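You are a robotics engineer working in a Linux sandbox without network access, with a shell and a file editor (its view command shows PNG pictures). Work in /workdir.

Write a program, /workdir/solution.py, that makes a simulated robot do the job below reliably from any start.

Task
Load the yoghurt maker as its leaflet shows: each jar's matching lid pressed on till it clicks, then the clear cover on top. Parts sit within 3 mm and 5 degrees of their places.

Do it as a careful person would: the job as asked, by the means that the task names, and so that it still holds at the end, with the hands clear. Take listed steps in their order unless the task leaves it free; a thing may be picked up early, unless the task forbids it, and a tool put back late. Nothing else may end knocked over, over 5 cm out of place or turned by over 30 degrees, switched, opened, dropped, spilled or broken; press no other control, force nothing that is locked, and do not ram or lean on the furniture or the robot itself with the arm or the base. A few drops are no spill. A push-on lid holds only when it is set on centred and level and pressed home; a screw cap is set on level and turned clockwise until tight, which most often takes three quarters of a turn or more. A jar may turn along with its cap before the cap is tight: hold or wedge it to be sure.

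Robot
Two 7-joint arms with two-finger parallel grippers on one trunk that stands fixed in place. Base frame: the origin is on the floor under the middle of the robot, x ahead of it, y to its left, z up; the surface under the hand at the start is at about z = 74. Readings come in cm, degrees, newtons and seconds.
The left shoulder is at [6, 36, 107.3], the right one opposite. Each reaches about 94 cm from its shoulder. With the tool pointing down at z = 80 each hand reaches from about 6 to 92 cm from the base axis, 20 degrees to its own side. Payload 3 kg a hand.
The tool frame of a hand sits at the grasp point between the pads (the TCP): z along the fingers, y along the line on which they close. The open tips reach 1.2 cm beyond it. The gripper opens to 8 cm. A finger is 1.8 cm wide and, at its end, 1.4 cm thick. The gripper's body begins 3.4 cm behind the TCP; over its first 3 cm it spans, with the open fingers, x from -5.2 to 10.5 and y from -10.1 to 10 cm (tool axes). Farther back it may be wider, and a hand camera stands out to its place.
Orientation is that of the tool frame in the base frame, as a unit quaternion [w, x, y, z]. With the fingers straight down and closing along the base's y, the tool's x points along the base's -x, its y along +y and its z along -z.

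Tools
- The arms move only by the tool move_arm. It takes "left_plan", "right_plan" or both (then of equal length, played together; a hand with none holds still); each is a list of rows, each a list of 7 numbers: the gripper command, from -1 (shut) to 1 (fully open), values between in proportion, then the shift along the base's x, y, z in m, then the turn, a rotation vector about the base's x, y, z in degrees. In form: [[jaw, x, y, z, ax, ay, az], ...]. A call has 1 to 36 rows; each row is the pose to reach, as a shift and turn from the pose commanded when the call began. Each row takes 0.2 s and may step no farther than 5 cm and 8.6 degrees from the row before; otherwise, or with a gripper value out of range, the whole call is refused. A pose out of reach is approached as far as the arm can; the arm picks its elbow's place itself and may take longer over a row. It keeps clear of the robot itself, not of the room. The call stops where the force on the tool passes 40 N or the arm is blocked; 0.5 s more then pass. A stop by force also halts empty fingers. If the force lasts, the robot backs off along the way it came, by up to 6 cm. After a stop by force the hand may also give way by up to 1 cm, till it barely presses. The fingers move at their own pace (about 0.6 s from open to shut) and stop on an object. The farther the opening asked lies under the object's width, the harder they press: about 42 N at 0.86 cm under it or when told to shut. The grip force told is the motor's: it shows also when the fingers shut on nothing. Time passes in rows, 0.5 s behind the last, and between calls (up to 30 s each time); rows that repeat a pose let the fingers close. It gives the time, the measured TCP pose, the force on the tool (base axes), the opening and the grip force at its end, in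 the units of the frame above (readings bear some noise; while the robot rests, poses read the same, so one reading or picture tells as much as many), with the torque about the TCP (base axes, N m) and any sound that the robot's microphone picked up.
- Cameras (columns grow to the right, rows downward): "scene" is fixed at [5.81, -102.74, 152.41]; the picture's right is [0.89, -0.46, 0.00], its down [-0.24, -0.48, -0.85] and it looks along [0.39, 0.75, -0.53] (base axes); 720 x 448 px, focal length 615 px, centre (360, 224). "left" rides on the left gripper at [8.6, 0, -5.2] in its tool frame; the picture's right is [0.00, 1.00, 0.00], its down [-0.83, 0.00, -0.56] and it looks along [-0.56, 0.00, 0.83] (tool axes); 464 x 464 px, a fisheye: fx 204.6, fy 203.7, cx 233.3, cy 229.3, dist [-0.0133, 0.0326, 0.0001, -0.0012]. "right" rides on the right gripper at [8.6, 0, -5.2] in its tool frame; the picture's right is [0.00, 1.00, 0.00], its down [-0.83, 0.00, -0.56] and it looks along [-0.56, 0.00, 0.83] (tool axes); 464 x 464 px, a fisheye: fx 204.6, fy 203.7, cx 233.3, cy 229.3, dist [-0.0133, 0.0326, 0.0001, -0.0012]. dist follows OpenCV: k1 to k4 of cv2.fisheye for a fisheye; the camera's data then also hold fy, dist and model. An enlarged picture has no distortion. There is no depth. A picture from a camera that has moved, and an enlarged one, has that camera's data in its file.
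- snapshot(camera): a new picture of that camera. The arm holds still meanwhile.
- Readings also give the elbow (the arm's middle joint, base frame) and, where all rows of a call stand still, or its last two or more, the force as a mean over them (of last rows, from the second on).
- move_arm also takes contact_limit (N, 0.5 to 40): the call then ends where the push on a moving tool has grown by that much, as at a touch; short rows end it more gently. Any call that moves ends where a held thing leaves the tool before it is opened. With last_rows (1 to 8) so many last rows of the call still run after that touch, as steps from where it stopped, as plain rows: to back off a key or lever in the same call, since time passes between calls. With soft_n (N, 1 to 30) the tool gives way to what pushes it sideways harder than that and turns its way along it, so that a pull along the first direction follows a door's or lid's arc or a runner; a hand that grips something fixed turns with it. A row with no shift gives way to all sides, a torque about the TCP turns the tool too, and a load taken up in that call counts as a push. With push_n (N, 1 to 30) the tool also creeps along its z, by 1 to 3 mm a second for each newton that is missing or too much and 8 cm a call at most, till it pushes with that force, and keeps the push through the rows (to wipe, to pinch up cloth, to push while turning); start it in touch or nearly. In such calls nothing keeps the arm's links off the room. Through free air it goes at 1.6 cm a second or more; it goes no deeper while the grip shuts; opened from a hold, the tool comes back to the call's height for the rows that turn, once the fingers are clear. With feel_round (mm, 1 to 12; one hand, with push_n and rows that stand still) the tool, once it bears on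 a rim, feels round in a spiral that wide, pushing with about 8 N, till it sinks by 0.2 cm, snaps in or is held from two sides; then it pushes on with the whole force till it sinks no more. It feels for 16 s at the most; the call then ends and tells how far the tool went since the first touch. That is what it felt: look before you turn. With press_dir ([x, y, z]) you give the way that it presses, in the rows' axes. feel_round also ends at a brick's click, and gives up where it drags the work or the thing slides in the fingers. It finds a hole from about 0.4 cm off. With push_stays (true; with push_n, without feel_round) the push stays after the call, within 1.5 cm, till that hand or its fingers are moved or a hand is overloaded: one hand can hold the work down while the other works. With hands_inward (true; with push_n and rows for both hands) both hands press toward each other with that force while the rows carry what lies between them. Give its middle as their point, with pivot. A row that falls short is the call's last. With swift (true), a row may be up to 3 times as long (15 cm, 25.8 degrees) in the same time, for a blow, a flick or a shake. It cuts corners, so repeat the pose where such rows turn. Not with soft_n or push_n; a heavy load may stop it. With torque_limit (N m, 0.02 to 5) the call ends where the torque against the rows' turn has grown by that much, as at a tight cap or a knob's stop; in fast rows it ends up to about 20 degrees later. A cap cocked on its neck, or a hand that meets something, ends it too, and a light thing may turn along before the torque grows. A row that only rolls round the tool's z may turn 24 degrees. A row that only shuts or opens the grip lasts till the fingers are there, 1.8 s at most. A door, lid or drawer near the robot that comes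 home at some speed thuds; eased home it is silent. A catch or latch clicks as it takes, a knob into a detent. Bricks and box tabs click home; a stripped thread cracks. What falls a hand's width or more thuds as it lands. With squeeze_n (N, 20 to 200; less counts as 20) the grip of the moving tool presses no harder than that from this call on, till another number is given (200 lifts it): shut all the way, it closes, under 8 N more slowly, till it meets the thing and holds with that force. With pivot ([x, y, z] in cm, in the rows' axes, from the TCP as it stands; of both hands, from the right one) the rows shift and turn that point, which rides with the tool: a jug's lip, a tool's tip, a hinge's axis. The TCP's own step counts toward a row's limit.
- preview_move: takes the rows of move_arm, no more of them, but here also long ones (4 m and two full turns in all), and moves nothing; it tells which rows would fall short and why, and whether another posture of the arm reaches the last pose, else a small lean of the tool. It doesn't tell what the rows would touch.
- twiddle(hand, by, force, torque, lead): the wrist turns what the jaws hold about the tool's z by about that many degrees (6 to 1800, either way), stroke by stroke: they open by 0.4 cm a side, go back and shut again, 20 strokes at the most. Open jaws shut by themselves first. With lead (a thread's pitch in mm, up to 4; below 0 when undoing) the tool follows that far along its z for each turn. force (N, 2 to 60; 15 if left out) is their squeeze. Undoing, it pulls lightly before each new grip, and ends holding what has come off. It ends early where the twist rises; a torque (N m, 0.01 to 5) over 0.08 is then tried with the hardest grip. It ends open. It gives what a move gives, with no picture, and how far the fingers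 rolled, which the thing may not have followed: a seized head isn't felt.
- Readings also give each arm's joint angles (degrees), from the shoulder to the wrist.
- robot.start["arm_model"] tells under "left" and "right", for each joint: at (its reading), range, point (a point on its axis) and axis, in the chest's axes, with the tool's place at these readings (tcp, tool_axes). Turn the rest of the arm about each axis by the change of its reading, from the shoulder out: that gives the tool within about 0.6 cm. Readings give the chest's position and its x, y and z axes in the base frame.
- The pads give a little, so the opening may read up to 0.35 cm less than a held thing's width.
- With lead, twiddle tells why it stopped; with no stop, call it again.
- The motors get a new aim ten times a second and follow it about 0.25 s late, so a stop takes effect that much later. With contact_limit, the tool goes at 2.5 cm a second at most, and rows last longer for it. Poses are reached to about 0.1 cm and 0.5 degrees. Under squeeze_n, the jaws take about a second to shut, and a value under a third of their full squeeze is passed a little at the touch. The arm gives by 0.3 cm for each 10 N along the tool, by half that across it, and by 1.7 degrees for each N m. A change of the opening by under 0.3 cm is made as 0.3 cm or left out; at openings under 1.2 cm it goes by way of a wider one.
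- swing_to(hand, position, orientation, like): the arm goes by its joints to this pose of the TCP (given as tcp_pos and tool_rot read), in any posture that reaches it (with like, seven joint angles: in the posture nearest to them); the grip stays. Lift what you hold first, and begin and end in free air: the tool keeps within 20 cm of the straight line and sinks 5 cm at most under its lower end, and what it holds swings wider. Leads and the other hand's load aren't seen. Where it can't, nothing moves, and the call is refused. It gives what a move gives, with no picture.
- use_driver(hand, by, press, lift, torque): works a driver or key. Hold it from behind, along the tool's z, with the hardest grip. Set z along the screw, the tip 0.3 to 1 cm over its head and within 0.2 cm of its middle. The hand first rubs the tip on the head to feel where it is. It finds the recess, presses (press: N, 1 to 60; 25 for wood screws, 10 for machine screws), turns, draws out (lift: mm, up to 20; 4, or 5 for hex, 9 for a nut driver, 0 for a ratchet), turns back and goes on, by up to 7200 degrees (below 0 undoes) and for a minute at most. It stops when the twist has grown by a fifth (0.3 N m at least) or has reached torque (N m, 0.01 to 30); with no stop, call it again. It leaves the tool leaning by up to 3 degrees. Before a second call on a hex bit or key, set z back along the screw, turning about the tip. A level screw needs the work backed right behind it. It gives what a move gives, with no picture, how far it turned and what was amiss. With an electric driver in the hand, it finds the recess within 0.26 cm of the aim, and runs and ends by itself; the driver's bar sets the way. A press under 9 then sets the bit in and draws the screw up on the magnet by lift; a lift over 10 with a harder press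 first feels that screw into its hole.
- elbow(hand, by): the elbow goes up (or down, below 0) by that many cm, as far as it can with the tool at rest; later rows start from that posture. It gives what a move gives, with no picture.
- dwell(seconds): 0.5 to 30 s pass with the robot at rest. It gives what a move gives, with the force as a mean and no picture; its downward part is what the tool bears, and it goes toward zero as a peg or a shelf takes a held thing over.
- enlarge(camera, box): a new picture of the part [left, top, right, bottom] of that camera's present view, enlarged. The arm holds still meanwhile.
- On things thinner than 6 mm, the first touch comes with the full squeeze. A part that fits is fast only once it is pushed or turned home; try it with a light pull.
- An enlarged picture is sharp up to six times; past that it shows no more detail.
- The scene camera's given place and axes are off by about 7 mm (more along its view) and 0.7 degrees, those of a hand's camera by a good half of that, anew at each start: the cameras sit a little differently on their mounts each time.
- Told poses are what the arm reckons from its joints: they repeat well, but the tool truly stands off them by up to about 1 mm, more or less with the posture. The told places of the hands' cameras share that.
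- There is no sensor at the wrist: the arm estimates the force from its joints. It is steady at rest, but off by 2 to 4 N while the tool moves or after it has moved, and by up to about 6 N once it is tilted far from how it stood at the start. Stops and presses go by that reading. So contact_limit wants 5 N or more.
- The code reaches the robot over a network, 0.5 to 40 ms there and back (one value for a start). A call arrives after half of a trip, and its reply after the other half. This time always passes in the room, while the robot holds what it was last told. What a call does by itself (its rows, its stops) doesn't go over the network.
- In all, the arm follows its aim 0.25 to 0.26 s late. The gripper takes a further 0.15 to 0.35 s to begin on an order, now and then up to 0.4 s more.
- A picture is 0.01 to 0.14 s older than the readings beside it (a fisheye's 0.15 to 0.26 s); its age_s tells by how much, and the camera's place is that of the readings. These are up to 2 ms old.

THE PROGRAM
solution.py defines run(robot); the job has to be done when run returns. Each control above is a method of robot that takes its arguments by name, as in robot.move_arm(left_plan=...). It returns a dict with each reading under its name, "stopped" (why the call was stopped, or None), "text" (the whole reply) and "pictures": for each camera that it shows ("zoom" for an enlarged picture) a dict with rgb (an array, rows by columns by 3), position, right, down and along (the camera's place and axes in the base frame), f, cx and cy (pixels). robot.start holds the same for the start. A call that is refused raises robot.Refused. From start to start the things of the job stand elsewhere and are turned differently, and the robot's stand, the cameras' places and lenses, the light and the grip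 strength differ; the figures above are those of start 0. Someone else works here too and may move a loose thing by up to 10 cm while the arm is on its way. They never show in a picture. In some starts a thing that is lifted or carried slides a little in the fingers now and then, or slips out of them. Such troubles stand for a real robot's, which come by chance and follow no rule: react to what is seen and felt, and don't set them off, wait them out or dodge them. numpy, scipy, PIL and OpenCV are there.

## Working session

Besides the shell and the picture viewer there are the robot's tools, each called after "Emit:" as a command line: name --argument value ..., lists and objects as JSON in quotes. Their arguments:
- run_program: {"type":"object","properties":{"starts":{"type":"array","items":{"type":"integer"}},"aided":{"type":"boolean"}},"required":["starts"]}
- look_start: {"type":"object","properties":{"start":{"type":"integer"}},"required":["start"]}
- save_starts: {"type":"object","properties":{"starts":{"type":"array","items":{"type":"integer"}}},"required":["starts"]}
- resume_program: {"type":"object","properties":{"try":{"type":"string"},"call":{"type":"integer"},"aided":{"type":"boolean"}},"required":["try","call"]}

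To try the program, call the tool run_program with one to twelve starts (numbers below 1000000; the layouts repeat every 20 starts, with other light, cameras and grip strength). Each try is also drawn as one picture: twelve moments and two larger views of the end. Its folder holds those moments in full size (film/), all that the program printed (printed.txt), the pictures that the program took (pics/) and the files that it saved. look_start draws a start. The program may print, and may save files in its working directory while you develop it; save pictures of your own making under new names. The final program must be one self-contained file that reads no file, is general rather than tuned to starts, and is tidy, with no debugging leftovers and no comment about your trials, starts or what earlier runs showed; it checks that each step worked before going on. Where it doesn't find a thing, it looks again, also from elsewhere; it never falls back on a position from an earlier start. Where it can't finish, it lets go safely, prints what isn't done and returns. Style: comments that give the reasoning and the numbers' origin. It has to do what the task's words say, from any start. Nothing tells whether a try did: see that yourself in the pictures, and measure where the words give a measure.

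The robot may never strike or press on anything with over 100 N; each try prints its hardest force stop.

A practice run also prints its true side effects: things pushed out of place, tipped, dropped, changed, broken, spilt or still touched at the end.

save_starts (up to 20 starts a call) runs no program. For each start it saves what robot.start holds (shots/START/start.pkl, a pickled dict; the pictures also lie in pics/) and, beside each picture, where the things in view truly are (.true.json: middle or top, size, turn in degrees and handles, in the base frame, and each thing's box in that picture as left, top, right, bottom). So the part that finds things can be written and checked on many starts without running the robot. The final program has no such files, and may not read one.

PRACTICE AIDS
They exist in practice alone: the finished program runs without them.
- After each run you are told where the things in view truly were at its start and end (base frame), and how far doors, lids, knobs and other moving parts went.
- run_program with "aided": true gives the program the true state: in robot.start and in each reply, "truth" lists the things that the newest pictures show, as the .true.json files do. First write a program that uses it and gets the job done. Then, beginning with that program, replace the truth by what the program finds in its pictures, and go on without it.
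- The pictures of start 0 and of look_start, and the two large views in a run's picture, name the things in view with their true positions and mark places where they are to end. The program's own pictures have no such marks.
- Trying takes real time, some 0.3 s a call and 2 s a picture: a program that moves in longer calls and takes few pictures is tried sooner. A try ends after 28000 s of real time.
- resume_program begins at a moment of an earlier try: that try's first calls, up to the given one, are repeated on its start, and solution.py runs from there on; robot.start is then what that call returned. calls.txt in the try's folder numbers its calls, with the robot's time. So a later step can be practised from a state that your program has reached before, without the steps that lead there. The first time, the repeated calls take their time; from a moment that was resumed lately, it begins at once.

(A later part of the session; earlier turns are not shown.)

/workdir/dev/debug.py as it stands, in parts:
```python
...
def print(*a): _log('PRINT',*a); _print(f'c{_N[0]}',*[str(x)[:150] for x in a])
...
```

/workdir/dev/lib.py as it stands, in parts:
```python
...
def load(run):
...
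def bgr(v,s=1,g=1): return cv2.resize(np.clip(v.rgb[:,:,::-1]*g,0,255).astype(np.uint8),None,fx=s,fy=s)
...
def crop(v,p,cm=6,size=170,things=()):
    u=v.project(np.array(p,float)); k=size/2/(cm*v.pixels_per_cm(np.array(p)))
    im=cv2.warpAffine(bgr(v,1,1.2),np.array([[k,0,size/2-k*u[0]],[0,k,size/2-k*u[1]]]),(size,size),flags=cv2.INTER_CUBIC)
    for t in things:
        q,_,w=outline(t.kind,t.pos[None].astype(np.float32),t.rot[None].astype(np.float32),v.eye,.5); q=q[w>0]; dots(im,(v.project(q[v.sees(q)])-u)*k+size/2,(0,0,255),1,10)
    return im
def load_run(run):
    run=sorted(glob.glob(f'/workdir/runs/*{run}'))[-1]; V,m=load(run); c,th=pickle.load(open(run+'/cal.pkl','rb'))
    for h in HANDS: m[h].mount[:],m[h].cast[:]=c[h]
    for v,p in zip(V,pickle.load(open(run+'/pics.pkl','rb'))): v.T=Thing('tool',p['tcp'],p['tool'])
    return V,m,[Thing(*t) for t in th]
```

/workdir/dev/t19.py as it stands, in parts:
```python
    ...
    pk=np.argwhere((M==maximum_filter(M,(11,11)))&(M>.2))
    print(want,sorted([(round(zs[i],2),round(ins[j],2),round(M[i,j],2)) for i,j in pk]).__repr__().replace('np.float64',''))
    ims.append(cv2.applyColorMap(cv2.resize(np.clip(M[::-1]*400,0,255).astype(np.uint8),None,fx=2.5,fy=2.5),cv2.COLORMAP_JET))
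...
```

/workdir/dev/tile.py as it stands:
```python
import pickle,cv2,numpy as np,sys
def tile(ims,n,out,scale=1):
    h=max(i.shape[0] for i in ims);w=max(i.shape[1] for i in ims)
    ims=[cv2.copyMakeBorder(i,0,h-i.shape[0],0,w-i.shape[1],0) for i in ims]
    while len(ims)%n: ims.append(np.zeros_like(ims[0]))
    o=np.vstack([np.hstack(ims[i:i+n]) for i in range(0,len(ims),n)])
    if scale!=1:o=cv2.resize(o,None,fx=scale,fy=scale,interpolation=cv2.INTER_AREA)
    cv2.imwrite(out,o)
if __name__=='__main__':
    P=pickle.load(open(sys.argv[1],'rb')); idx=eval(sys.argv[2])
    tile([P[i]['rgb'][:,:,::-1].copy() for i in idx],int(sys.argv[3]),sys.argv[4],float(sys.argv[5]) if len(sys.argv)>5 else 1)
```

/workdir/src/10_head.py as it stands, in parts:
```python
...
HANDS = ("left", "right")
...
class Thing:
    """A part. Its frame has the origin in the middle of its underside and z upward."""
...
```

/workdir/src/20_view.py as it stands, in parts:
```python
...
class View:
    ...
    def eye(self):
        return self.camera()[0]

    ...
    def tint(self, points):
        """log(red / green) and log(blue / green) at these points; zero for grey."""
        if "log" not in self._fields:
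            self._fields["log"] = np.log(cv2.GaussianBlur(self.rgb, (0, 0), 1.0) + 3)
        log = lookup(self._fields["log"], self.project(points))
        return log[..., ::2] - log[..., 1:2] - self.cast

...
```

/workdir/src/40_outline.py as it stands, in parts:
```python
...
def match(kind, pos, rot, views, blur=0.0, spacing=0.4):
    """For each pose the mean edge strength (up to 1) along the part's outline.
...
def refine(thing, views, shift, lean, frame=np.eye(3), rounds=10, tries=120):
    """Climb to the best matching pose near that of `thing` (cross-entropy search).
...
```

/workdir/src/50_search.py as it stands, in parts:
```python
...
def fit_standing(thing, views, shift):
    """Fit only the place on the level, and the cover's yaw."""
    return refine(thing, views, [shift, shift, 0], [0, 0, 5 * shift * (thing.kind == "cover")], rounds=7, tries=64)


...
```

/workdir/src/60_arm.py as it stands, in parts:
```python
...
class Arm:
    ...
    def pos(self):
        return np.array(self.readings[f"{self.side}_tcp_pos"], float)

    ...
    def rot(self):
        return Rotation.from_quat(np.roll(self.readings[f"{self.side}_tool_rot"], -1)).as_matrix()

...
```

Emit:
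run_program --starts '[3,4,7,2,12,11]' --aided true

```text
start 3: the program ran to its end; ended at 404 s after 266 calls; force stops 2, the hardest at 44 N; side effects: none; picture: runs/015_start3/film.png
truly, at the start (base frame, cm): yoghurt maker middle [70.7, -0.1, 77.5], turned 7.0 degrees; white yoghurt jar middle [64.3, 34.1, 78.3], turned 16.0 degrees; white yoghurt jar middle [82.2, 18.4, 77.4], turned 90.0 degrees; pink yoghurt jar middle [54.9, 33.6, 78.3], turned -6.0 degrees; pink yoghurt jar middle [66.4, 15.6, 78.3], turned 164.0 degrees; green yoghurt jar middle [72.3, 30.4, 78.3], turned -85.0 degrees; green yoghurt jar middle [49.0, 3.7, 78.3], turned 38.0 degrees; clear cover middle [71.0, -23.5, 79.1], turned -85.0 degrees; white jar lid middle [53.6, -13.2, 75.8], turned -85.0 degrees; white jar lid middle [45.2, 11.9, 75.8], turned -159.0 degrees; pink jar lid middle [50.2, -23.1, 75.8], turned -145.0 degrees; pink jar lid middle [45.5, 26.1, 75.8], turned 65.0 degrees; green jar lid middle [49.3, -37.0, 75.5], turned -137.0 degrees; green jar lid middle [50.0, -4.4, 75.8], turned -94.0 degrees; long wooden board middle [61.9, 2.0, 74.6], turned -85.0 degrees
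truly, at the end (base frame, cm): yoghurt maker middle [70.7, -0.1, 77.5], turned 7.0 degrees; white yoghurt jar middle [63.6, -4.7, 80.5], turned 16.0 degrees; white yoghurt jar middle [58.3, 18.0, 77.8], turned 0.0 degrees; pink yoghurt jar middle [70.3, 3.7, 80.5], turned -46.0 degrees; pink yoghurt jar middle [71.2, -3.9, 80.5], turned 174.0 degrees; green yoghurt jar middle [77.7, 4.5, 80.5], turned -126.0 degrees; green yoghurt jar middle [78.6, -3.0, 80.5], turned 18.0 degrees; clear cover middle [71.0, -23.5, 79.1], turned -85.0 degrees; white jar lid middle [53.6, -13.2, 75.8], turned -85.0 degrees; white jar lid middle [45.2, 11.9, 75.8], turned -159.0 degrees; pink jar lid middle [50.2, -23.1, 75.8], turned -145.0 degrees; pink jar lid middle [45.5, 26.1, 75.8], turned 65.0 degrees; green jar lid middle [49.3, -37.0, 75.5], turned -137.0 degrees; green jar lid middle [50.0, -4.4, 75.8], turned -94.0 degrees; long wooden board middle [61.9, 2.0, 74.6], turned -85.0 degrees; yoghurt maker leaflet middle [97.5, 7.6, 87.3], turned -77.0 degrees
c184 Looking again: no part that is due can be gripped and brought to its place
c197 Looking again: stopped in row 8 (left hand): the arm was blocked (upper arm on something outside); the commanded pose is now the measured one
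c212 Looking again: stopped in row 8 (left hand): the arm was blocked (forearm on something outside); the commanded pose is now the measured one
c227 Looking again: stopped in row 8 (left hand): the arm was blocked (upper arm on something outside); the commanded pose is now the measured one
c242 Looking again: stopped in row 4 (right hand): the force on the tool passed its limit at 40 N (the readings are from after the stop) (hand on the other
c256 Looking again: stopped in row 4 (right hand): the force on the tool passed its limit at 44 N (the readings are from after the stop) (hand on the other
c257 Not done: the white jar isn't in its place; the green lid isn't in its place; the green lid isn't in its place; the pink lid isn't in its place; the p

start 4: the program ran to its end; ended at 592 s after 398 calls; force stops 0; side effects: none; picture: runs/015_start4/film.png
truly, at the start (base frame, cm): yoghurt maker middle [73.8, 12.4, 77.5], turned -82.0 degrees; white yoghurt jar middle [65.1, 48.7, 78.3], turned -166.0 degrees; white yoghurt jar middle [76.1, 29.7, 78.3], turned 103.0 degrees; pink yoghurt jar middle [63.0, 39.1, 78.3], turned 175.0 degrees; pink yoghurt jar middle [68.0, 30.5, 78.3], turned -82.0 degrees; green yoghurt jar middle [77.0, 40.4, 78.3], turned -58.0 degrees; green yoghurt jar middle [59.3, 29.2, 78.3], turned -82.0 degrees; clear cover middle [77.4, -13.6, 79.1], turned -82.0 degrees; white jar lid middle [59.4, -4.3, 75.8], turned -82.0 degrees; white jar lid middle [49.8, 24.8, 75.8], turned 170.0 degrees; pink jar lid middle [54.6, -15.9, 75.8], turned -168.0 degrees; pink jar lid middle [54.4, 12.5, 75.8], turned -163.0 degrees; green jar lid middle [60.1, -26.6, 75.8], turned 46.0 degrees; green jar lid middle [58.3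, 4.2, 75.8], turned -82.0 degrees; long wooden board middle [66.8, 11.4, 74.6], turned -82.0 degrees; crank knob middle [87.5, -35.2, 75.7], turned -82.0 degrees
truly, at the end (base frame, cm): yoghurt maker middle [73.8, 12.4, 77.5], turned -82.0 degrees; white yoghurt jar middle [76.6, 20.3, 80.5], turned 125.0 degrees; white yoghurt jar middle [69.1, 19.2, 80.5], turned 123.0 degrees; pink yoghurt jar middle [70.2, 11.8, 80.5], turned 144.0 degrees; pink yoghurt jar middle [77.6, 12.9, 80.5], turned -112.0 degrees; green yoghurt jar middle [71.1, 4.5, 80.5], turned -88.0 degrees; green yoghurt jar middle [78.5, 5.4, 80.5], turned -102.0 degrees; clear cover middle [74.0, 12.4, 83.1], turned -82.0 degrees; white jar lid middle [69.1, 19.2, 83.2], turned -92.0 degrees; white jar lid middle [76.6, 20.3, 83.2], turned 150.0 degrees; pink jar lid middle [70.2, 11.8, 83.2], turned -148.0 degrees; pink jar lid middle [77.6, 12.9, 83.2], turned -163.0 degrees; green jar lid middle [71.1, 4.5, 83.2], turned 86.0 degrees; green jar lid middle [78.5, 5.4, 83.2], turned -81.0 degrees
c398 Done: six jars, six clicked lids and the cover.

start 7: the program ran to its end; ended at 910 s after 403 calls; force stops 0; side effects: none; picture: runs/015_start7/film.png
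truly, at the start (base frame, cm): yoghurt maker middle [72.0, -4.1, 77.5], turned -95.0 degrees; white yoghurt jar middle [71.4, 32.9, 78.3], turned 103.0 degrees; white yoghurt jar middle [89.6, 14.5, 76.5], turned 90.0 degrees; pink yoghurt jar middle [62.5, 28.3, 78.3], turned 101.0 degrees; pink yoghurt jar middle [65.3, 15.4, 78.3], turned 71.0 degrees; green yoghurt jar middle [72.9, 23.0, 78.3], turned -39.0 degrees; green yoghurt jar middle [51.7, 20.6, 78.3], turned 117.0 degrees; clear cover middle [69.9, -30.2, 79.1], turned -95.0 degrees; white jar lid middle [48.6, -19.2, 75.8], turned 121.0 degrees; white jar lid middle [53.8, 8.7, 75.8], turned -177.0 degrees; pink jar lid middle [56.5, -8.1, 75.8], turned 92.0 degrees; pink jar lid middle [57.4, 0.8, 75.8], turned 81.0 degrees; green jar lid middle [45.9, -33.4, 75.8], turned 34.0 degrees; green jar lid middle [48.7, -7.6, 75.8], turned 85.0 degrees; long wooden board middle [65.0, -3.5, 74.6], turned -95.0 degrees
truly, at the end (base frame, cm): yoghurt maker middle [72.1, -4.1, 77.5], turned -95.0 degrees; white yoghurt jar middle [76.5, 3.1, 80.5], turned 93.0 degrees; white yoghurt jar middle [89.6, 14.5, 76.5], turned 90.0 degrees; pink yoghurt jar middle [75.8, -4.3, 80.5], turned 40.0 degrees; pink yoghurt jar middle [68.3, -3.9, 80.5], turned 101.0 degrees; green yoghurt jar middle [67.6, -11.3, 80.5], turned -90.0 degrees; green yoghurt jar middle [75.1, -11.9, 80.5], turned 117.0 degrees; clear cover middle [69.9, -30.2, 79.1], turned -95.0 degrees; white jar lid middle [48.6, -19.2, 75.8], turned 121.0 degrees; white jar lid middle [53.8, 8.7, 75.8], turned -177.0 degrees; pink jar lid middle [56.5, -8.1, 75.8], turned 92.0 degrees; pink jar lid middle [57.4, 0.8, 75.8], turned 81.0 degrees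; green jar lid middle [45.9, -33.4, 75.8], turned 34.0 degrees; green jar lid middle [48.7, -7.6, 75.8], turned 85.0 degrees
c92 Looking again: the pink jar isn't where it was
c239 Looking again: no jar that is due was found where it can be gripped
c293 Looking again: no jar that is due was found where it can be gripped
c347 Looking again: no jar that is due was found where it can be gripped
c402 Looking again: no jar that is due was found where it can be gripped
c403 Not done: the white jar isn't in its place; the white lid isn't in its place; the pink lid isn't in its place; the green lid isn't in its place; the w

start 2: the program ran to its end; ended at 559 s after 374 calls; force stops 0; side effects: none; picture: runs/015_start2/film.png
truly, at the start (base frame, cm): yoghurt maker middle [68.0, 5.9, 77.5], turned -78.0 degrees; white yoghurt jar middle [70.6, 41.7, 78.3], turned 178.0 degrees; white yoghurt jar middle [74.9, 29.5, 77.8], turned -67.0 degrees; pink yoghurt jar middle [45.8, 38.6, 78.3], turned 40.0 degrees; pink yoghurt jar middle [57.1, 20.7, 78.3], turned -161.0 degrees; green yoghurt jar middle [62.3, 31.9, 78.3], turned -138.0 degrees; green yoghurt jar middle [47.4, 21.8, 78.3], turned -78.0 degrees; clear cover middle [73.4, -19.8, 79.1], turned -78.0 degrees; white jar lid middle [57.0, -11.6, 75.8], turned 132.0 degrees; white jar lid middle [47.9, -12.6, 75.8], turned 78.0 degrees; pink jar lid middle [60.6, -18.9, 75.8], turned -169.0 degrees; pink jar lid middle [54.1, 5.5, 75.8], turned -171.0 degrees; green jar lid middle [52.6, -32.1, 75.8], turned -105.0 degrees; green jar lid middle [53.1, -3.5, 75.8], turned -78.0 degrees; crank knob middle [85.0, -40.6, 75.7], turned -78.0 degrees; red napkin middle [93.8, -20.8,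 76.5], its own corners [[96.5, -10.8, 74.2], [91.0, -18.4, 74.1], [94.8, -32.2, 74.1], [98.2, -15.8, 74.1]], 17% lying open
truly, at the end (base frame, cm): yoghurt maker middle [68.0, 5.9, 77.5], turned -78.0 degrees; white yoghurt jar middle [70.1, 13.9, 80.5], turned 138.0 degrees; white yoghurt jar middle [62.9, 12.4, 80.5], turned -110.0 degrees; pink yoghurt jar middle [71.6, 6.7, 80.5], turned 0.0 degrees; pink yoghurt jar middle [64.4, 5.1, 80.5], turned -171.0 degrees; green yoghurt jar middle [65.9, -2.2, 80.5], turned -148.0 degrees; green yoghurt jar middle [73.2, -0.7, 80.5], turned -93.0 degrees; clear cover middle [68.0, 5.8, 83.1], turned -78.0 degrees; white jar lid middle [62.9, 12.4, 83.2], turned 163.0 degrees; white jar lid middle [70.1, 13.9, 83.2], turned 39.0 degrees; pink jar lid middle [64.4, 5.1, 83.2], turned -129.0 degrees; pink jar lid middle [71.6, 6.7, 83.2], turned 149.0 degrees; green jar lid middle [65.9, -2.2, 83.2], turned -55.0 degrees; green jar lid middle [73.2, -0.7, 83.2], turned -57.0 degrees
c374 Done: six jars, six clicked lids and the cover.

start 12: the program ran to its end; ended at 708 s after 458 calls; force stops 0; side effects: none; picture: runs/015_start12/film.png
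truly, at the start (base frame, cm): yoghurt maker middle [67.7, -2.4, 77.5], turned -102.0 degrees; white yoghurt jar middle [71.3, 33.6, 78.3], turned 40.0 degrees; white yoghurt jar middle [86.7, 12.3, 76.5], turned 85.0 degrees; pink yoghurt jar middle [52.0, 30.1, 78.3], turned -20.0 degrees; pink yoghurt jar middle [52.7, 22.5, 78.3], turned 66.0 degrees; green yoghurt jar middle [81.8, 23.0, 78.3], turned -41.0 degrees; green yoghurt jar middle [69.0, 19.3, 78.3], turned 80.0 degrees; clear cover middle [62.2, -28.0, 79.1], turned -102.0 degrees; white jar lid middle [48.6, -13.1, 75.8], turned -102.0 degrees; white jar lid middle [47.9, 13.9, 75.8], turned 43.0 degrees; pink jar lid middle [44.1, -23.5, 75.8], turned 106.0 degrees; pink jar lid middle [47.6, 5.4, 75.8], turned 170.0 degrees; green jar lid middle [38.3, -35.5, 75.6], turned -179.0 degrees; green jar lid middle [52.6, -4.9, 75.8], turned 71.0 degrees; long wooden board middle [60.9, -0.9, 74.6], turned -102.0 degrees; red napkin middle [80.4, -37.3, 76.5], its own corners [[86.9, -29.3, 74.2], [78.8, -34.0, 74.1], [76.7, -48.1, 74.1], [86.5, -34.5, 74.1]], 17% lying open
truly, at the end (base frame, cm): yoghurt maker middle [67.8, -2.4, 77.5], turned -102.0 degrees; white yoghurt jar middle [73.1, 4.2, 80.5], turned 10.0 degrees; white yoghurt jar middle [65.6, 5.7, 80.5], turned -58.0 degrees; pink yoghurt jar middle [64.0, -1.6, 80.5], turned -31.0 degrees; pink yoghurt jar middle [71.5, -3.1, 80.5], turned 46.0 degrees; green yoghurt jar middle [69.8, -10.5, 80.5], turned -101.0 degrees; green yoghurt jar middle [62.5, -8.9, 80.5], turned 40.0 degrees; clear cover middle [62.2, -28.0, 79.1], turned -102.0 degrees; white jar lid middle [65.6, 5.7, 83.2], turned -82.0 degrees; white jar lid middle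 [73.1, 4.2, 83.2], turned 29.0 degrees; pink jar lid middle [64.0, -1.6, 83.2], turned 116.0 degrees; pink jar lid middle [71.5, -3.1, 83.2], turned 160.0 degrees; green jar lid middle [38.3, -35.5, 75.6], turned -179.0 degrees; green jar lid middle [69.8, -10.5, 83.2], turned 101.0 degrees; crank knob middle [64.3, -51.8, 75.7], turned -102.0 degrees
c338 Looking again: the green lid isn't where it was
c380 Looking again: the green lid isn't where it was
c420 Looking again: the green lid isn't where it was
c458 Not done: the green lid isn't in its place; the cover isn't in its place

start 11: the program ran to its end; ended at 551 s after 379 calls; force stops 0; side effects: none; picture: runs/015_start11/film.png
truly, at the start (base frame, cm): yoghurt maker middle [73.7, -3.5, 77.5], turned -93.0 degrees; white yoghurt jar middle [68.0, 32.0, 78.3], turned 5.0 degrees; white yoghurt jar middle [62.5, 17.3, 78.3], turned -74.0 degrees; pink yoghurt jar middle [71.6, 23.3, 78.3], turned -123.0 degrees; pink yoghurt jar middle [83.3, 13.8, 78.3], turned -165.0 degrees; green yoghurt jar middle [80.6, 23.7, 78.3], turned -93.0 degrees; green yoghurt jar middle [53.7, 19.3, 78.3], turned -153.0 degrees; clear cover middle [72.5, -29.7, 79.1], turned -93.0 degrees; white jar lid middle [59.7, -20.6, 75.8], turned -146.0 degrees; white jar lid middle [57.8, 8.3, 75.8], turned -93.0 degrees; pink jar lid middle [49.4, -26.5, 75.8], turned 16.0 degrees; pink jar lid middle [57.4, -0.2, 75.8], turned -93.0 degrees; green jar lid middle [50.9, -36.7, 75.8], turned -17.0 degrees; green jar lid middle [60.8, -9.8, 75.8], turned -1.0 degrees; crank knob middle [78.4, -52.8, 75.7], turned -93.0 degrees; long wooden board middle [66.7, -3.2, 74.6], turned -93.0 degrees
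truly, at the end (base frame, cm): yoghurt maker middle [73.8, -3.5, 77.5], turned -93.0 degrees; white yoghurt jar middle [77.9, 3.8, 80.5], turned -16.0 degrees; white yoghurt jar middle [70.4, 4.3, 80.5], turned -88.0 degrees; pink yoghurt jar middle [77.5, -3.6, 80.5], turned -169.0 degrees; pink yoghurt jar middle [70.1, -3.3, 80.5], turned -155.0 degrees; green yoghurt jar middle [69.7, -10.7, 80.5], turned -142.0 degrees; green yoghurt jar middle [77.2, -11.1, 80.5], turned -134.0 degrees; clear cover middle [73.7, -3.5, 83.1], turned -93.0 degrees; white jar lid middle [70.4, 4.3, 83.2], turned -117.0 degrees; white jar lid middle [77.9, 3.8, 83.2], turned -103.0 degrees; pink jar lid middle [70.1, -3.3, 83.2], turned 46.0 degrees; pink jar lid middle [77.5, -3.6, 83.2], turned -73.0 degrees; green jar lid middle [77.2, -11.1, 83.2], turned 24.0 degrees; green jar lid middle [69.7, -10.7, 83.2], turned 33.0 degrees
c379 Done: six jars, six clicked lids and the cover.
```

```bash
cd /workdir; dev/lg 015_start3 160 260 210 | grep -v "TRUTH\|standing"; tail -qn1 runs/015*/log.txt; sed -n 183,200p runs/015_start3/calls.txt | tr '\n' ';'
```

```text
c160 p49 t263 take <hold <white jar [3.45 0.01 0.74] lean 99.9 yaw 117.0 s0.57> gap 5.12 F44.2>
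c163 p50 t270 measure None <white jar [ 3.5 -0.09 0.73] lean 100.2 yaw 117.2 s0.55> <white jar [58.36 20.86 91.06] lean 89.6 yaw -0.8 s0.55> 5.12
c166 p50 t277 reply move_arm stopped in row 16 (left hand): the force on the tool changed by as much as was asked; the []
c166 p50 t277 lower None <white jar [58.33 20.98 77.71] lean 90.1 yaw 0.7 s0.55> [58.41 17.41 77.81] 5.12
c170 p50 t285 confirmed <carry right white jar [58.33 16.46 78.09] [-90. -40. 0.] -> [62.48 2.88 81.86] [-30. 50. 0.] c7.1>
c173 p51 t298 untwist right [ 84. 49. -46. 86. 38. 61. 119.] [ 23. 44. 33. 87. -26. 57. -207.] [ 0.04 -0.03 0.02]
c175 p52 t300 hunt <jar [58.27 20.97 77.8 ] lean 90.5 yaw 3.2 s0.66>
c175 p52 t300 look_closely <white jar [58.27 20.97 77.8 ] lean 90.5 yaw 155.9 s0.66>
c176 p52 t300 reply preview_move [right hand would fall short: row 10, 11, 12, 13, 14, 15 (row 10: joint 2, 7 at its end (1 is at the shoulder); short by 2.0 cm and 14.0 degrees; another posture of the arm reac
c177 p52 t300 reply preview_move [right hand would fall short: row 10, 11, 12, 13, 14, 15 (row 10: joint 2, 7 at its end (1 is at the shoulder); short by 1.8 cm and 14.0 degrees; another posture of the arm reac
c178 p52 t300 reply preview_move [right hand would fall short: row 10, 11, 12, 13, 14, 15 (row 10: joint 2, 7 at its end (1 is at the shoulder); short by 2.3 cm and 18.0 degrees; another posture of the arm reac
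c179 p52 t303 reply move_arm [right hand out of reach, approached as far as the arm can: row 5 (row 5: joint 7 at its end (1 is at the shoulder); short by 0.5 cm and 1.0 degrees)]
c180 p52 t305 untwist right [ -12. 89. 98. 85. -90. 98. -209.] [ -12. 84. 93. 85. -84. 93. -209.] [-0.03 0.04 -0.03]
c181 p52 t305 reply preview_move [left hand would fall short: row 2, 3, 4, 5, 6, 7, 8, 9, 10, 11, 12, 13, 14, 15 (row 2: the arm would meet the other arm; short by 1.3 cm and 4.0 degrees; no clear posture reach
c182 p52 t306 reply move_arm [right hand out of reach, approached as far as the arm can: row 2 (row 2: joint 7 at its end (1 is at the shoulder); short by 1.4 cm and 2.0 degrees)]
c183 p52 t306 untwist right [ -13. 89. 98. 86. -90. 98. -209.] [ -13. 89. 98. 86. -90. 98. -209.] [ 0.02 -0.02 -0.02]
c184 p52 t306 reply preview_move [left hand would fall short: row 2, 3, 4, 5, 6, 7, 8, 9, 10, 11, 12, 13, 14, 15 (row 2: the arm would meet the other arm; short by 1.8 cm and 5.0 degrees; no clear posture reach
c184 p52 t306 PRINT Looking again: no part that is due can be gripped and brought to its place
c185 p52 t307 reply move_arm [right hand out of reach, approached as far as the arm can: row 1 (row 1: joint 7 at its end (1 is at the shoulder); short by 0.3 cm and 1.0 degrees)]
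c186 p52 t308 untwist right [ -13. 90. 99. 87. -90. 98. -209.] [ -13. 88. 97. 87. -88. 97. -209.] [ 0.02 -0.01 0. ]
c192 p55 t316 untwist left [ -9. 44. 35. 72. -26. 76. -13.] [ -9. 44. 35. 72. -26. 76. -13.] [0. 0. 0.]
c193 p55 t319 reply move_arm [left hand out of reach, approached as far as the arm can: row 4 (row 4: the arm would meet the other arm; short by 1.1 cm and 4.0 degrees)]
c194 p56 t319 untwist left [-27. 86. 104. 72. -86. 111. 23.] [-27. 86. 104. 72. -86. 111. 23.] [0. 0. 0.]
c195 p56 t320 reply move_arm [left hand out of reach, approached as far as the arm can: row 1 (row 1: the arm would meet the other arm; short by 1.1 cm and 2.0 degrees)]
c197 p57 t322 reply move_arm stopped in row 8 (left hand): the arm was blocked (upper arm on something outside); the co []
c197 p57 t322 PRINT Looking again: stopped in row 8 (left hand): the arm was blocked (upper arm on something outside); the commanded pose is now the measured one
c198 p57 t323 reply move_arm [right hand out of reach, approached as far as the arm can: row 1 (row 1: joint 7 at its end (1 is at the shoulder); short by 0.3 cm and 1.0 degrees)]
c199 p57 t324 untwist right [ -13. 89. 98. 87. -90. 98. -209.] [ -14. 85. 94. 87. -85. 94. -209.] [-0.01 0. -0.02]
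c200 p57 t327 untwist left [-52. 81. 110. 105. -74. 110. 43.] [-37. 10. 53. 111. -9. 68. 6.] [ 0.02 -0.01 0.03]
c205 p59 t333 untwist left [-35. 26. 45. 99. -17. 76. 16.] [ -8. 19. 13. 100. -4. 73. 7.] [ 0. 0. -0.02]
c207 p60 t336 untwist left [-10. 44. 36. 73. -27. 76. -13.] [-10. 44. 36. 73. -27. 76. -13.] [0. 0. 0.]
c208 p60 t339 reply move_arm [left hand out of reach, approached as far as the arm can: row 4 (row 4: the arm would meet the other arm; short by 2.1 cm and 7.0 degrees)]
c209 p61 t339 untwist left [-29. 77. 93. 72. -75. 103. 18.] [-29. 77. 93. 72. -75. 103. 18.] [0. 0. 0.]
c210 p61 t340 reply move_arm [left hand out of reach, approached as far as the arm can: row 1 (row 1: the arm would meet the other arm; short by 0.9 cm and 2.0 degrees)]
c212 p62 t342 reply move_arm stopped in row 8 (left hand): the arm was blocked (forearm on something outside); the comm []
c212 p62 t342 PRINT Looking again: stopped in row 8 (left hand): the arm was blocked (forearm on something outside); the commanded pose is now the measured one
c213 p62 t343 reply move_arm [right hand out of reach, approached as far as the arm can: row 2 (row 2: joint 7 at its end (1 is at the shoulder); short by 1.4 cm and 2.0 degrees)]
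c214 p62 t344 untwist right [ -14. 89. 98. 88. -89. 98. -209.] [ -14. 89. 98. 88. -89. 98. -209.] [0.01 0.01 0.01]
c215 p62 t347 untwist left [-56. 74. 106. 106. -69. 104. 39.] [-36. 8. 51. 112. -8. 67. 3.] [0.01 0.02 0. ]
c220 p64 t353 untwist left [-32. 24. 42. 99. -15. 75. 14.] [-5. 19. 10. 99. -3. 74. 6.] [ 0. 0. -0.01]
c222 p65 t356 untwist left [ -5. 42. 28. 73. -21. 74. -16.] [ -5. 42. 28. 73. -21. 74. -16.] [0. 0. 0.]
c223 p65 t359 reply move_arm [left hand out of reach, approached as far as the arm can: row 4 (row 4: the arm would meet the other arm; short by 1.1 cm and 4.0 degrees)]
c224 p66 t359 untwist left [-28. 84. 101. 72. -83. 110. 23.] [-28. 84. 101. 72. -83. 110. 23.] [0. 0. 0.]
c225 p66 t360 reply move_arm [left hand out of reach, approached as far as the arm can: row 1 (row 1: the arm would meet the other arm; short by 1.1 cm and 2.0 degrees)]
c227 p67 t363 reply move_arm stopped in row 8 (left hand): the arm was blocked (upper arm on something outside); the co []
c227 p67 t363 PRINT Looking again: stopped in row 8 (left hand): the arm was blocked (upper arm on something outside); the commanded pose is now the measured one
c228 p67 t364 reply move_arm [right hand out of reach, approached as far as the arm can: row 2 (row 2: joint 7 at its end (1 is at the shoulder); short by 1.3 cm and 2.0 degrees)]
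c229 p67 t364 untwist right [ -14. 88. 98. 89. -89. 98. -209.] [ -14. 88. 98. 89. -89. 98. -209.] [0. 0. 0.]
c230 p67 t367 untwist left [-53. 80. 109. 105. -73. 108. 43.] [-37. 9. 53. 111. -9. 68. 6.] [-0.03 0.01 0.01]
c235 p69 t373 untwist left [-35. 26. 45. 99. -17. 76. 15.] [-8. 20. 13. 99. -4. 74. 7.] [ 0.01 -0.05 0.01]
c237 p70 t376 untwist left [ 1. 40. 19. 74. -14. 73. -18.] [ 1. 40. 19. 74. -14. 73. -18.] [0. 0. 0.]
c238 p70 t379 reply move_arm [left hand out of reach, approached as far as the arm can: row 5 (row 5: the arm would meet the other arm; short by 2.2 cm and 7.0 degrees)]
c239 p71 t379 untwist left [-29. 82. 99. 73. -79. 108. 28.] [-29. 82. 99. 73. -79. 108. 28.] [0. 0. 0.]
c240 p71 t380 reply move_arm [left hand out of reach, approached as far as the arm can: row 1 (row 1: the arm would meet the other arm; short by 1.0 cm and 2.0 degrees)]
c242 p72 t381 reply move_arm stopped in row 4 (right hand): the force on the tool passed its limit at 40 N (the reading []
c242 p72 t381 PRINT Looking again: stopped in row 4 (right hand): the force on the tool passed its limit at 40 N (the readings are from after the stop) (hand on the other arm); the commanded pose is now the mea
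c243 p72 t383 reply move_arm [right hand out of reach, approached as far as the arm can: row 3 (row 3: joint 7 at its end (1 is at the shoulder); short by 0.8 cm and 1.0 degrees)]
c244 p72 t383 untwist right [ -25. 86. 98. 102. -88. 91. -209.] [ -25. 88. 99. 102. -90. 92. -209.] [ 0. -0.02 0.01]
c245 p72 t386 untwist left [-36. 81. 101. 83. -77. 108. 36.] [-24. 37. 51. 87. -27. 78. 18.] [0. 0.02 0.03]
c250 p74 t392 untwist left [-40. 28. 51. 99. -19. 76. 17.] [-8. 20. 13. 99. -3. 74. 6.] [-0.01 0.04 0.03]
c253 p75 t395 untwist left [ 1. 40. 19. 74. -15. 73. -19.] [ 8. 39. 9. 74. -8. 72. -22.] [-0.01 0.01 0.04]
c255 p76 t399 untwist left [-15. 39. 49. 82. -23. 82. 36.] [-15. 39. 49. 82. -23. 82. 36.] [0. 0. 0.]
c256 p76 t401 reply move_arm stopped in row 4 (right hand): the force on the tool passed its limit at 44 N (the reading [left hand out of reach, approached as far as the arm can: row 4 (row 4: the arm would mee
c256 p76 t401 PRINT Looking again: stopped in row 4 (right hand): the force on the tool passed its limit at 44 N (the readings are from after the stop) (hand on the other arm); the commanded pose is now the mea
c257 p76 t404 reply move_arm stopped in row 8 (left hand): the arm was blocked (forearm on something outside); the comm []
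c257 p76 t404 PRINT Not done: the white jar isn't in its place; the green lid isn't in its place; the green lid isn't in its place; the pink lid isn't in its place; the pink lid isn't in its place; the white li
c257 p76 t404 cpu 32.31 elbow 56.10
c379 p101 t551 cpu 27.40 elbow 45.11
c458 p138 t708 cpu 42.41 elbow 41.81
c374 p101 t559 cpu 33.47 elbow 43.90
c257 p76 t404 cpu 32.31 elbow 56.10
c398 p108 t592 cpu 33.35 elbow 42.50
c403 p145 t910 cpu 260.75 elbow 43.71
183 306.4 s swing_to;184 306.4 s preview_move;185 307.2 s move_arm;186 308.0 s swing_to;187 310.5 s move_arm;188 310.5 s snapshot;189 312.5 s move_arm;190 312.5 s snapshot;191 315.7 s move_arm;192 315.7 s snapshot;193 318.8 s move_arm;194 318.8 s snapshot;195 319.6 s move_arm;196 319.6 s snapshot;197 322.4 s move_arm;198 323.1 s move_arm;199 324.0 s swing_to;200 326.9 s swing_to;
```

View /workdir/runs/015_start3/film.png

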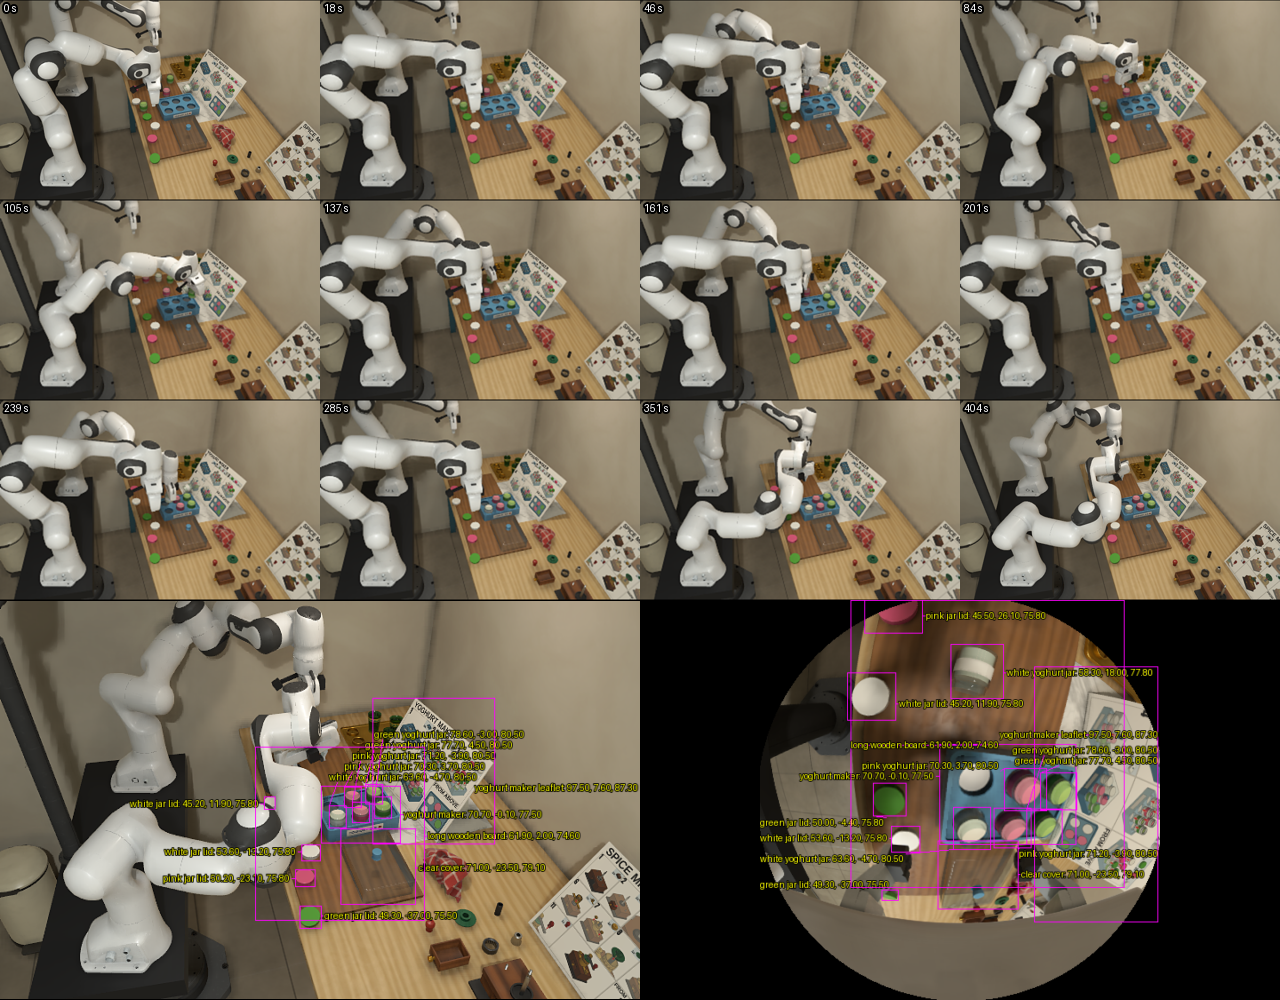

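```bash
cd /workdir && grep "hunt\|leaflet\|board" runs/015_start7/log.txt | sed 's/  */ /g' | cut -c1-150 | head -12; grep take_stock runs/015_start7/log.txt | sed 's/.*missing//'; echo; dev/lg 015_start12 120 185 190 | grep -v "TRUTH\|reply\|untw"; dev/lg 015_start12 328 340;  dev/lg 015_start12 372 380 | grep "standing\|look_cl"
```

```text
c6 p2 t10 TRUTH yoghurt maker leaflet [101.30, -3.70, 87.30] -105.00 0
c38 p16 t63 find_board <board [64.85 -3.38 74.14] lean 0.0 yaw -94.9 s0.42>
c38 p16 t63 find_leaflet <leaflet [ 91.22 -15.3 80.19] lean 58.8 yaw -106.1 s0.70>
c38 p16 t63 read_leaflet [white, white, pink, pink, green, green]
c38 p16 t63 hunt <lid [53.9 8.99 75.41] lean 6.9 yaw -37.6 s0.58>
c38 p16 t63 hunt <lid [ 48.57 -18.95 75.54] lean 12.3 yaw 57.6 s0.55>
c38 p16 t63 hunt <lid [57.4 1.11 75.26] lean 2.7 yaw -55.7 s0.59>
c38 p16 t63 hunt <lid [48.61 -7.26 75.23] lean 1.8 yaw -10.5 s0.52>
c38 p16 t63 hunt <jar [86.72 14.24 76.63] lean 89.6 yaw -88.5 s0.36>
c38 p16 t63 hunt <jar [ 71.55 -25.77 81.07] lean 52.6 yaw -80.8 s0.21>
c59 p24 t128 hunt <jar [86.83 14.22 76.44] lean 89.7 yaw -87.2 s0.33>
c59 p24 t128 hunt <jar [ 49.03 -19.22 74.17] lean 7.3 yaw 3.5 s0.21>
 [[jar, white]]
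 [[jar, white]]
 [[jar, white]]
 [[jar, white]]
 [[jar, white]]

c120 p38 t201 measure None <pink jar [-0.03 -0.08 4.21] lean 179.6 yaw 170.2 s0.65> <pink jar [63.92 -1.87 86.94] lean 0.3 yaw -10.3 s0.65> 5.12
c121 p39 t201 fit_maker <maker [67.65 -2.5 75.16] lean 0.0 yaw -101.7 s0.95>
c121 p39 t201 aim <pink jar [63.98 -1.73 77.36] lean 0.0 yaw 0.0 s0.00>
c124 p39 t209 lower None <pink jar [64.08 -1.79 77.42] lean 0.2 yaw -10.3 s0.65> [64.1 -1.69 81.63] 5.12
c127 p40 t212 standing <pink seated jar [63.95 -1.72 77.36] lean 0.0 yaw 0.0 s0.66>
c128 p40 t212 confirmed <carry left green jar [68.8 19.19 79.4 ] [-10. -0. 0.] -> [62.46 -9.08 81.56] [-50. -0. 0.] c1.1>
c132 p42 t217 standing <green jar [69. 19.16 75.2 ] lean 0.0 yaw 0.0 s0.59>
c132 p42 t217 look_closely <green jar [69. 19.16 75.2 ] lean 0.0 yaw 0.0 s0.59>
c133 p42 t217 confirmed <carry left green jar [69. 19.16 79.4 ] [-10. -0. 0.] -> [62.46 -9.08 81.56] [-50. -0. 0.] c1.1>
c137 p43 t221 standing <green jar [69.02 19.16 75.2 ] lean 0.0 yaw 0.0 s0.69>
c139 p43 t227 take <hold <green jar [0.07 0.02 4.18] lean 179.6 yaw 170.2 s0.59> gap 5.18 F39.0>
c142 p44 t231 measure None <green jar [-0.04 -0.12 4.19] lean 179.7 yaw 170.1 s0.62> <green jar [62.4 -9.16 87.02] lean 0.1 yaw -40.0 s0.62> 5.18
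c143 p45 t231 fit_maker <maker [67.55 -2.52 75.16] lean 0.0 yaw -101.7 s0.60>
c143 p45 t231 aim <green jar [62.36 -9.11 77.36] lean 0.0 yaw 0.0 s0.00>
c146 p45 t239 lower None <green jar [62.4 -9.12 77.38] lean 0.2 yaw -40.0 s0.62> [62.45 -9.02 81.57] 5.18
c149 p46 t242 standing <green seated jar [62.32 -9.03 77.36] lean 0.0 yaw 0.0 s0.66>
c150 p46 t242 confirmed <carry left white jar [85.23 12.39 76.78] [-6. 26. -0.] -> [65.47 20.95 78.07] [45. 25. -0.] c21.4>
c154 p48 t247 standing <white jar [86.14 12.29 74. ] lean 0.0 yaw -91.7 s0.15>
c154 p48 t247 hunt <jar [83.7 12.5 76.48] lean 90.5 yaw -98.4 s0.64>
c154 p48 t247 look_closely <white jar [83.7 12.5 76.48] lean 90.5 yaw -97.5 s0.64>
c155 p48 t247 confirmed <carry left white jar [85.57 12.35 76.73] [-5. 25. 0.] -> [65.47 20.95 78.07] [45. 25. -0.] c21.5>
c159 p49 t253 standing <white jar [83.79 12.41 76.48] lean 90.5 yaw -97.5 s0.49>
c161 p49 t259 take <hold <white jar [ 1.79 -0. -0.6 ] lean 64.7 yaw -22.8 s0.64> gap 5.09 F39.3>
c164 p50 t264 measure None <white jar [ 1.77 -0.13 -0.6 ] lean 65.8 yaw -22.1 s0.76> <white jar [64.23 19.52 90.9 ] lean 89.2 yaw -39.9 s0.76> 5.09
c168 p50 t272 lower None <white jar [64.24 19.64 77.65] lean 89.2 yaw -39.9 s0.76> [65.47 21.04 77.86] 5.09
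c171 p50 t275 confirmed <carry left white jar [67.28 22.76 77.99] [ 45. -50. 0.] -> [65.34 5.76 81.79] [-70. 40. 0.] c6.8>
c176 p52 t280 standing <white jar [66.19 21.7 75.2 ] lean 0.0 yaw 45.0 s0.14>
c176 p52 t280 hunt <jar [64.18 19.62 77.75] lean 90.8 yaw -76.5 s0.64>
c176 p52 t280 look_closely <white jar [64.17 19.62 77.76] lean 90.8 yaw -120.6 s0.64>
c177 p52 t280 confirmed <carry left white jar [67.31 22.75 77.89] [ 45. -51. 0.] -> [65.34 5.76 81.79] [-70. 40. 0.] c6.9>
c180 p53 t285 standing <white jar [64.13 19.58 77.76] lean 90.8 yaw -120.6 s0.75>
c182 p53 t290 take <hold <white jar [ 2.72 -0.01 3.53] lean 140.1 yaw -179.8 s0.64> gap 5.09 F39.1>
c185 p54 t299 measure None <white jar [ 2.63 -0.03 3.62] lean 141.2 yaw -179.9 s0.59> <white jar [65.45 5.48 86.8 ] lean 1.2 yaw -69.8 s0.59> 5.09
c329 p90 t492 standing <pink lid [64.08 -1.65 82.46] lean 0.0 yaw 0.0 s0.63>
c332 p90 t501 reply move_arm stopped in row 24 (right hand): the force on the tool changed by as much as was asked; the [heard: snap]
c332 p90 t501 TRUTH pink jar lid [64.10, -1.60, 83.20] 116.00 0
c332 p90 t501 press True
c333 p90 t502 TRUTH pink jar lid [64.00, -1.60, 83.20] 116.00 0
c334 p90 t502 confirmed <carry right green lid [ 38.2 -35.87 75.69] [ 40. -15. 0.] -> [62.42 -9. 84.15] [ 30. -15. -0.] c1.2>
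c338 p92 t508 PRINT Looking again: the green lid isn't where it was
```

```bash
cd /workdir && cat > dev/t23.py <<'E'
from lib import *
A,m,F=load_run('015_start12'); B,m2,G=load_run('015_start7')
print([A[i].tint(np.array([[38.3,-35.6,75.6]])) for i in (90,91)],m['right'].cast)
for h in HANDS: print(m2[h].mount,m2[h].cast)
print(G[0].pos)
j=Thing('jar',*pickle.load(open('dev/odd.pkl','rb'))[7]); l=Thing('lid',np.array([48.7,-7.6,75.2]),np.eye(3))
top=np.hstack([bgr(A[90]),bgr(A[91]),bgr(B[3])])
I=[0,1,2,3,4,7,8,9,16,17,18,19]
print([(i,round(refine(j,[B[i]],.15,1).score,2),round(match('jar',j.pos[None],j.rot[None],[B[i]])[0],2)) for i in I])
for i in range(10):
    r=fit_standing(l,[B[i]],.3); print(i,B[i].eye,r.pos,round(r.score,2))
r1=np.hstack([crop(B[i],j.middle,6,232,[j]) for i in I[:6]]); r2=np.hstack([crop(B[i],j.middle,6,232,[j]) for i in I[6:]])
cv2.imwrite('dev/a.png',np.vstack([top,r1,r2]))
E
python3 -B dev/t23.py | sed 's/np.float64//g'; grep -m3 fit_maker runs/015_start7/log.txt
```

```text
[array([[-0.55, -0.78]]), array([[-0.25, -0.2 ]])] [ 0.01 -0.08]
[ 0.15 -0.14 -0.16 -0.45 -0.21  0.84] [ 0.03 -0.05]
[ 0.19 -0.07  0.13 -0.58 -0.1   0.19] [ 0.   -0.04]
[72.1  -4.09 75.34]
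[(0, 0.27, (0.1)), (1, 0.34, (0.16)), (2, 0.55, (0.38)), (3, 0.59, (0.33)), (4, 0.58, (0.32)), (7, 0.1, (0.04)), (8, 0.52, (0.25)), (9, 0.49, (0.32)), (16, 0.0, (0.0)), (17, 0.28, (0.01)), (18, 0.53, (0.28)), (19, 0.58, (0.49))]
0 [ 47.63  18.08 105.31] [48.28 -7.63 75.2 ] 0.76
1 [ 59.76  28.25 108.38] [48.05 -7.53 75.2 ] 0.69
2 [ 69.65  20.61 104.33] [48.21 -7.16 75.2 ] 0.77
3 [ 60.73   7.24 108.28] [48.41 -7.31 75.2 ] 0.81
4 [ 52.74  -1.83 105.25] [48.61 -7.19 75.2 ] 0.46
5 [ 48.03 -25.8  105.02] [49.01 -7.45 75.2 ] 0.77
6 [ 59.99 -35.86 108.12] [49.   -7.32 75.2 ] 0.73
7 [ 70.93 -28.   104.09] [48.76 -7.15 75.2 ] 0.72
8 [ 60.9  -14.87 108.04] [48.77 -7.38 75.2 ] 0.74
9 [ 53.05  -5.8  105.15] [48.76 -7.26 75.2 ] 0.54
c38 p16 t63 fit_maker <maker [72.05 -4.07 75.34] lean 0.0 yaw -95.5 s0.84>
c75 p29 t173 fit_maker <maker [72.04 -3.66 75.34] lean 0.0 yaw -95.7 s0.83>
c127 p47 t261 fit_maker <maker [72.07 -4.06 75.34] lean 0.0 yaw -95.6 s0.91>
```

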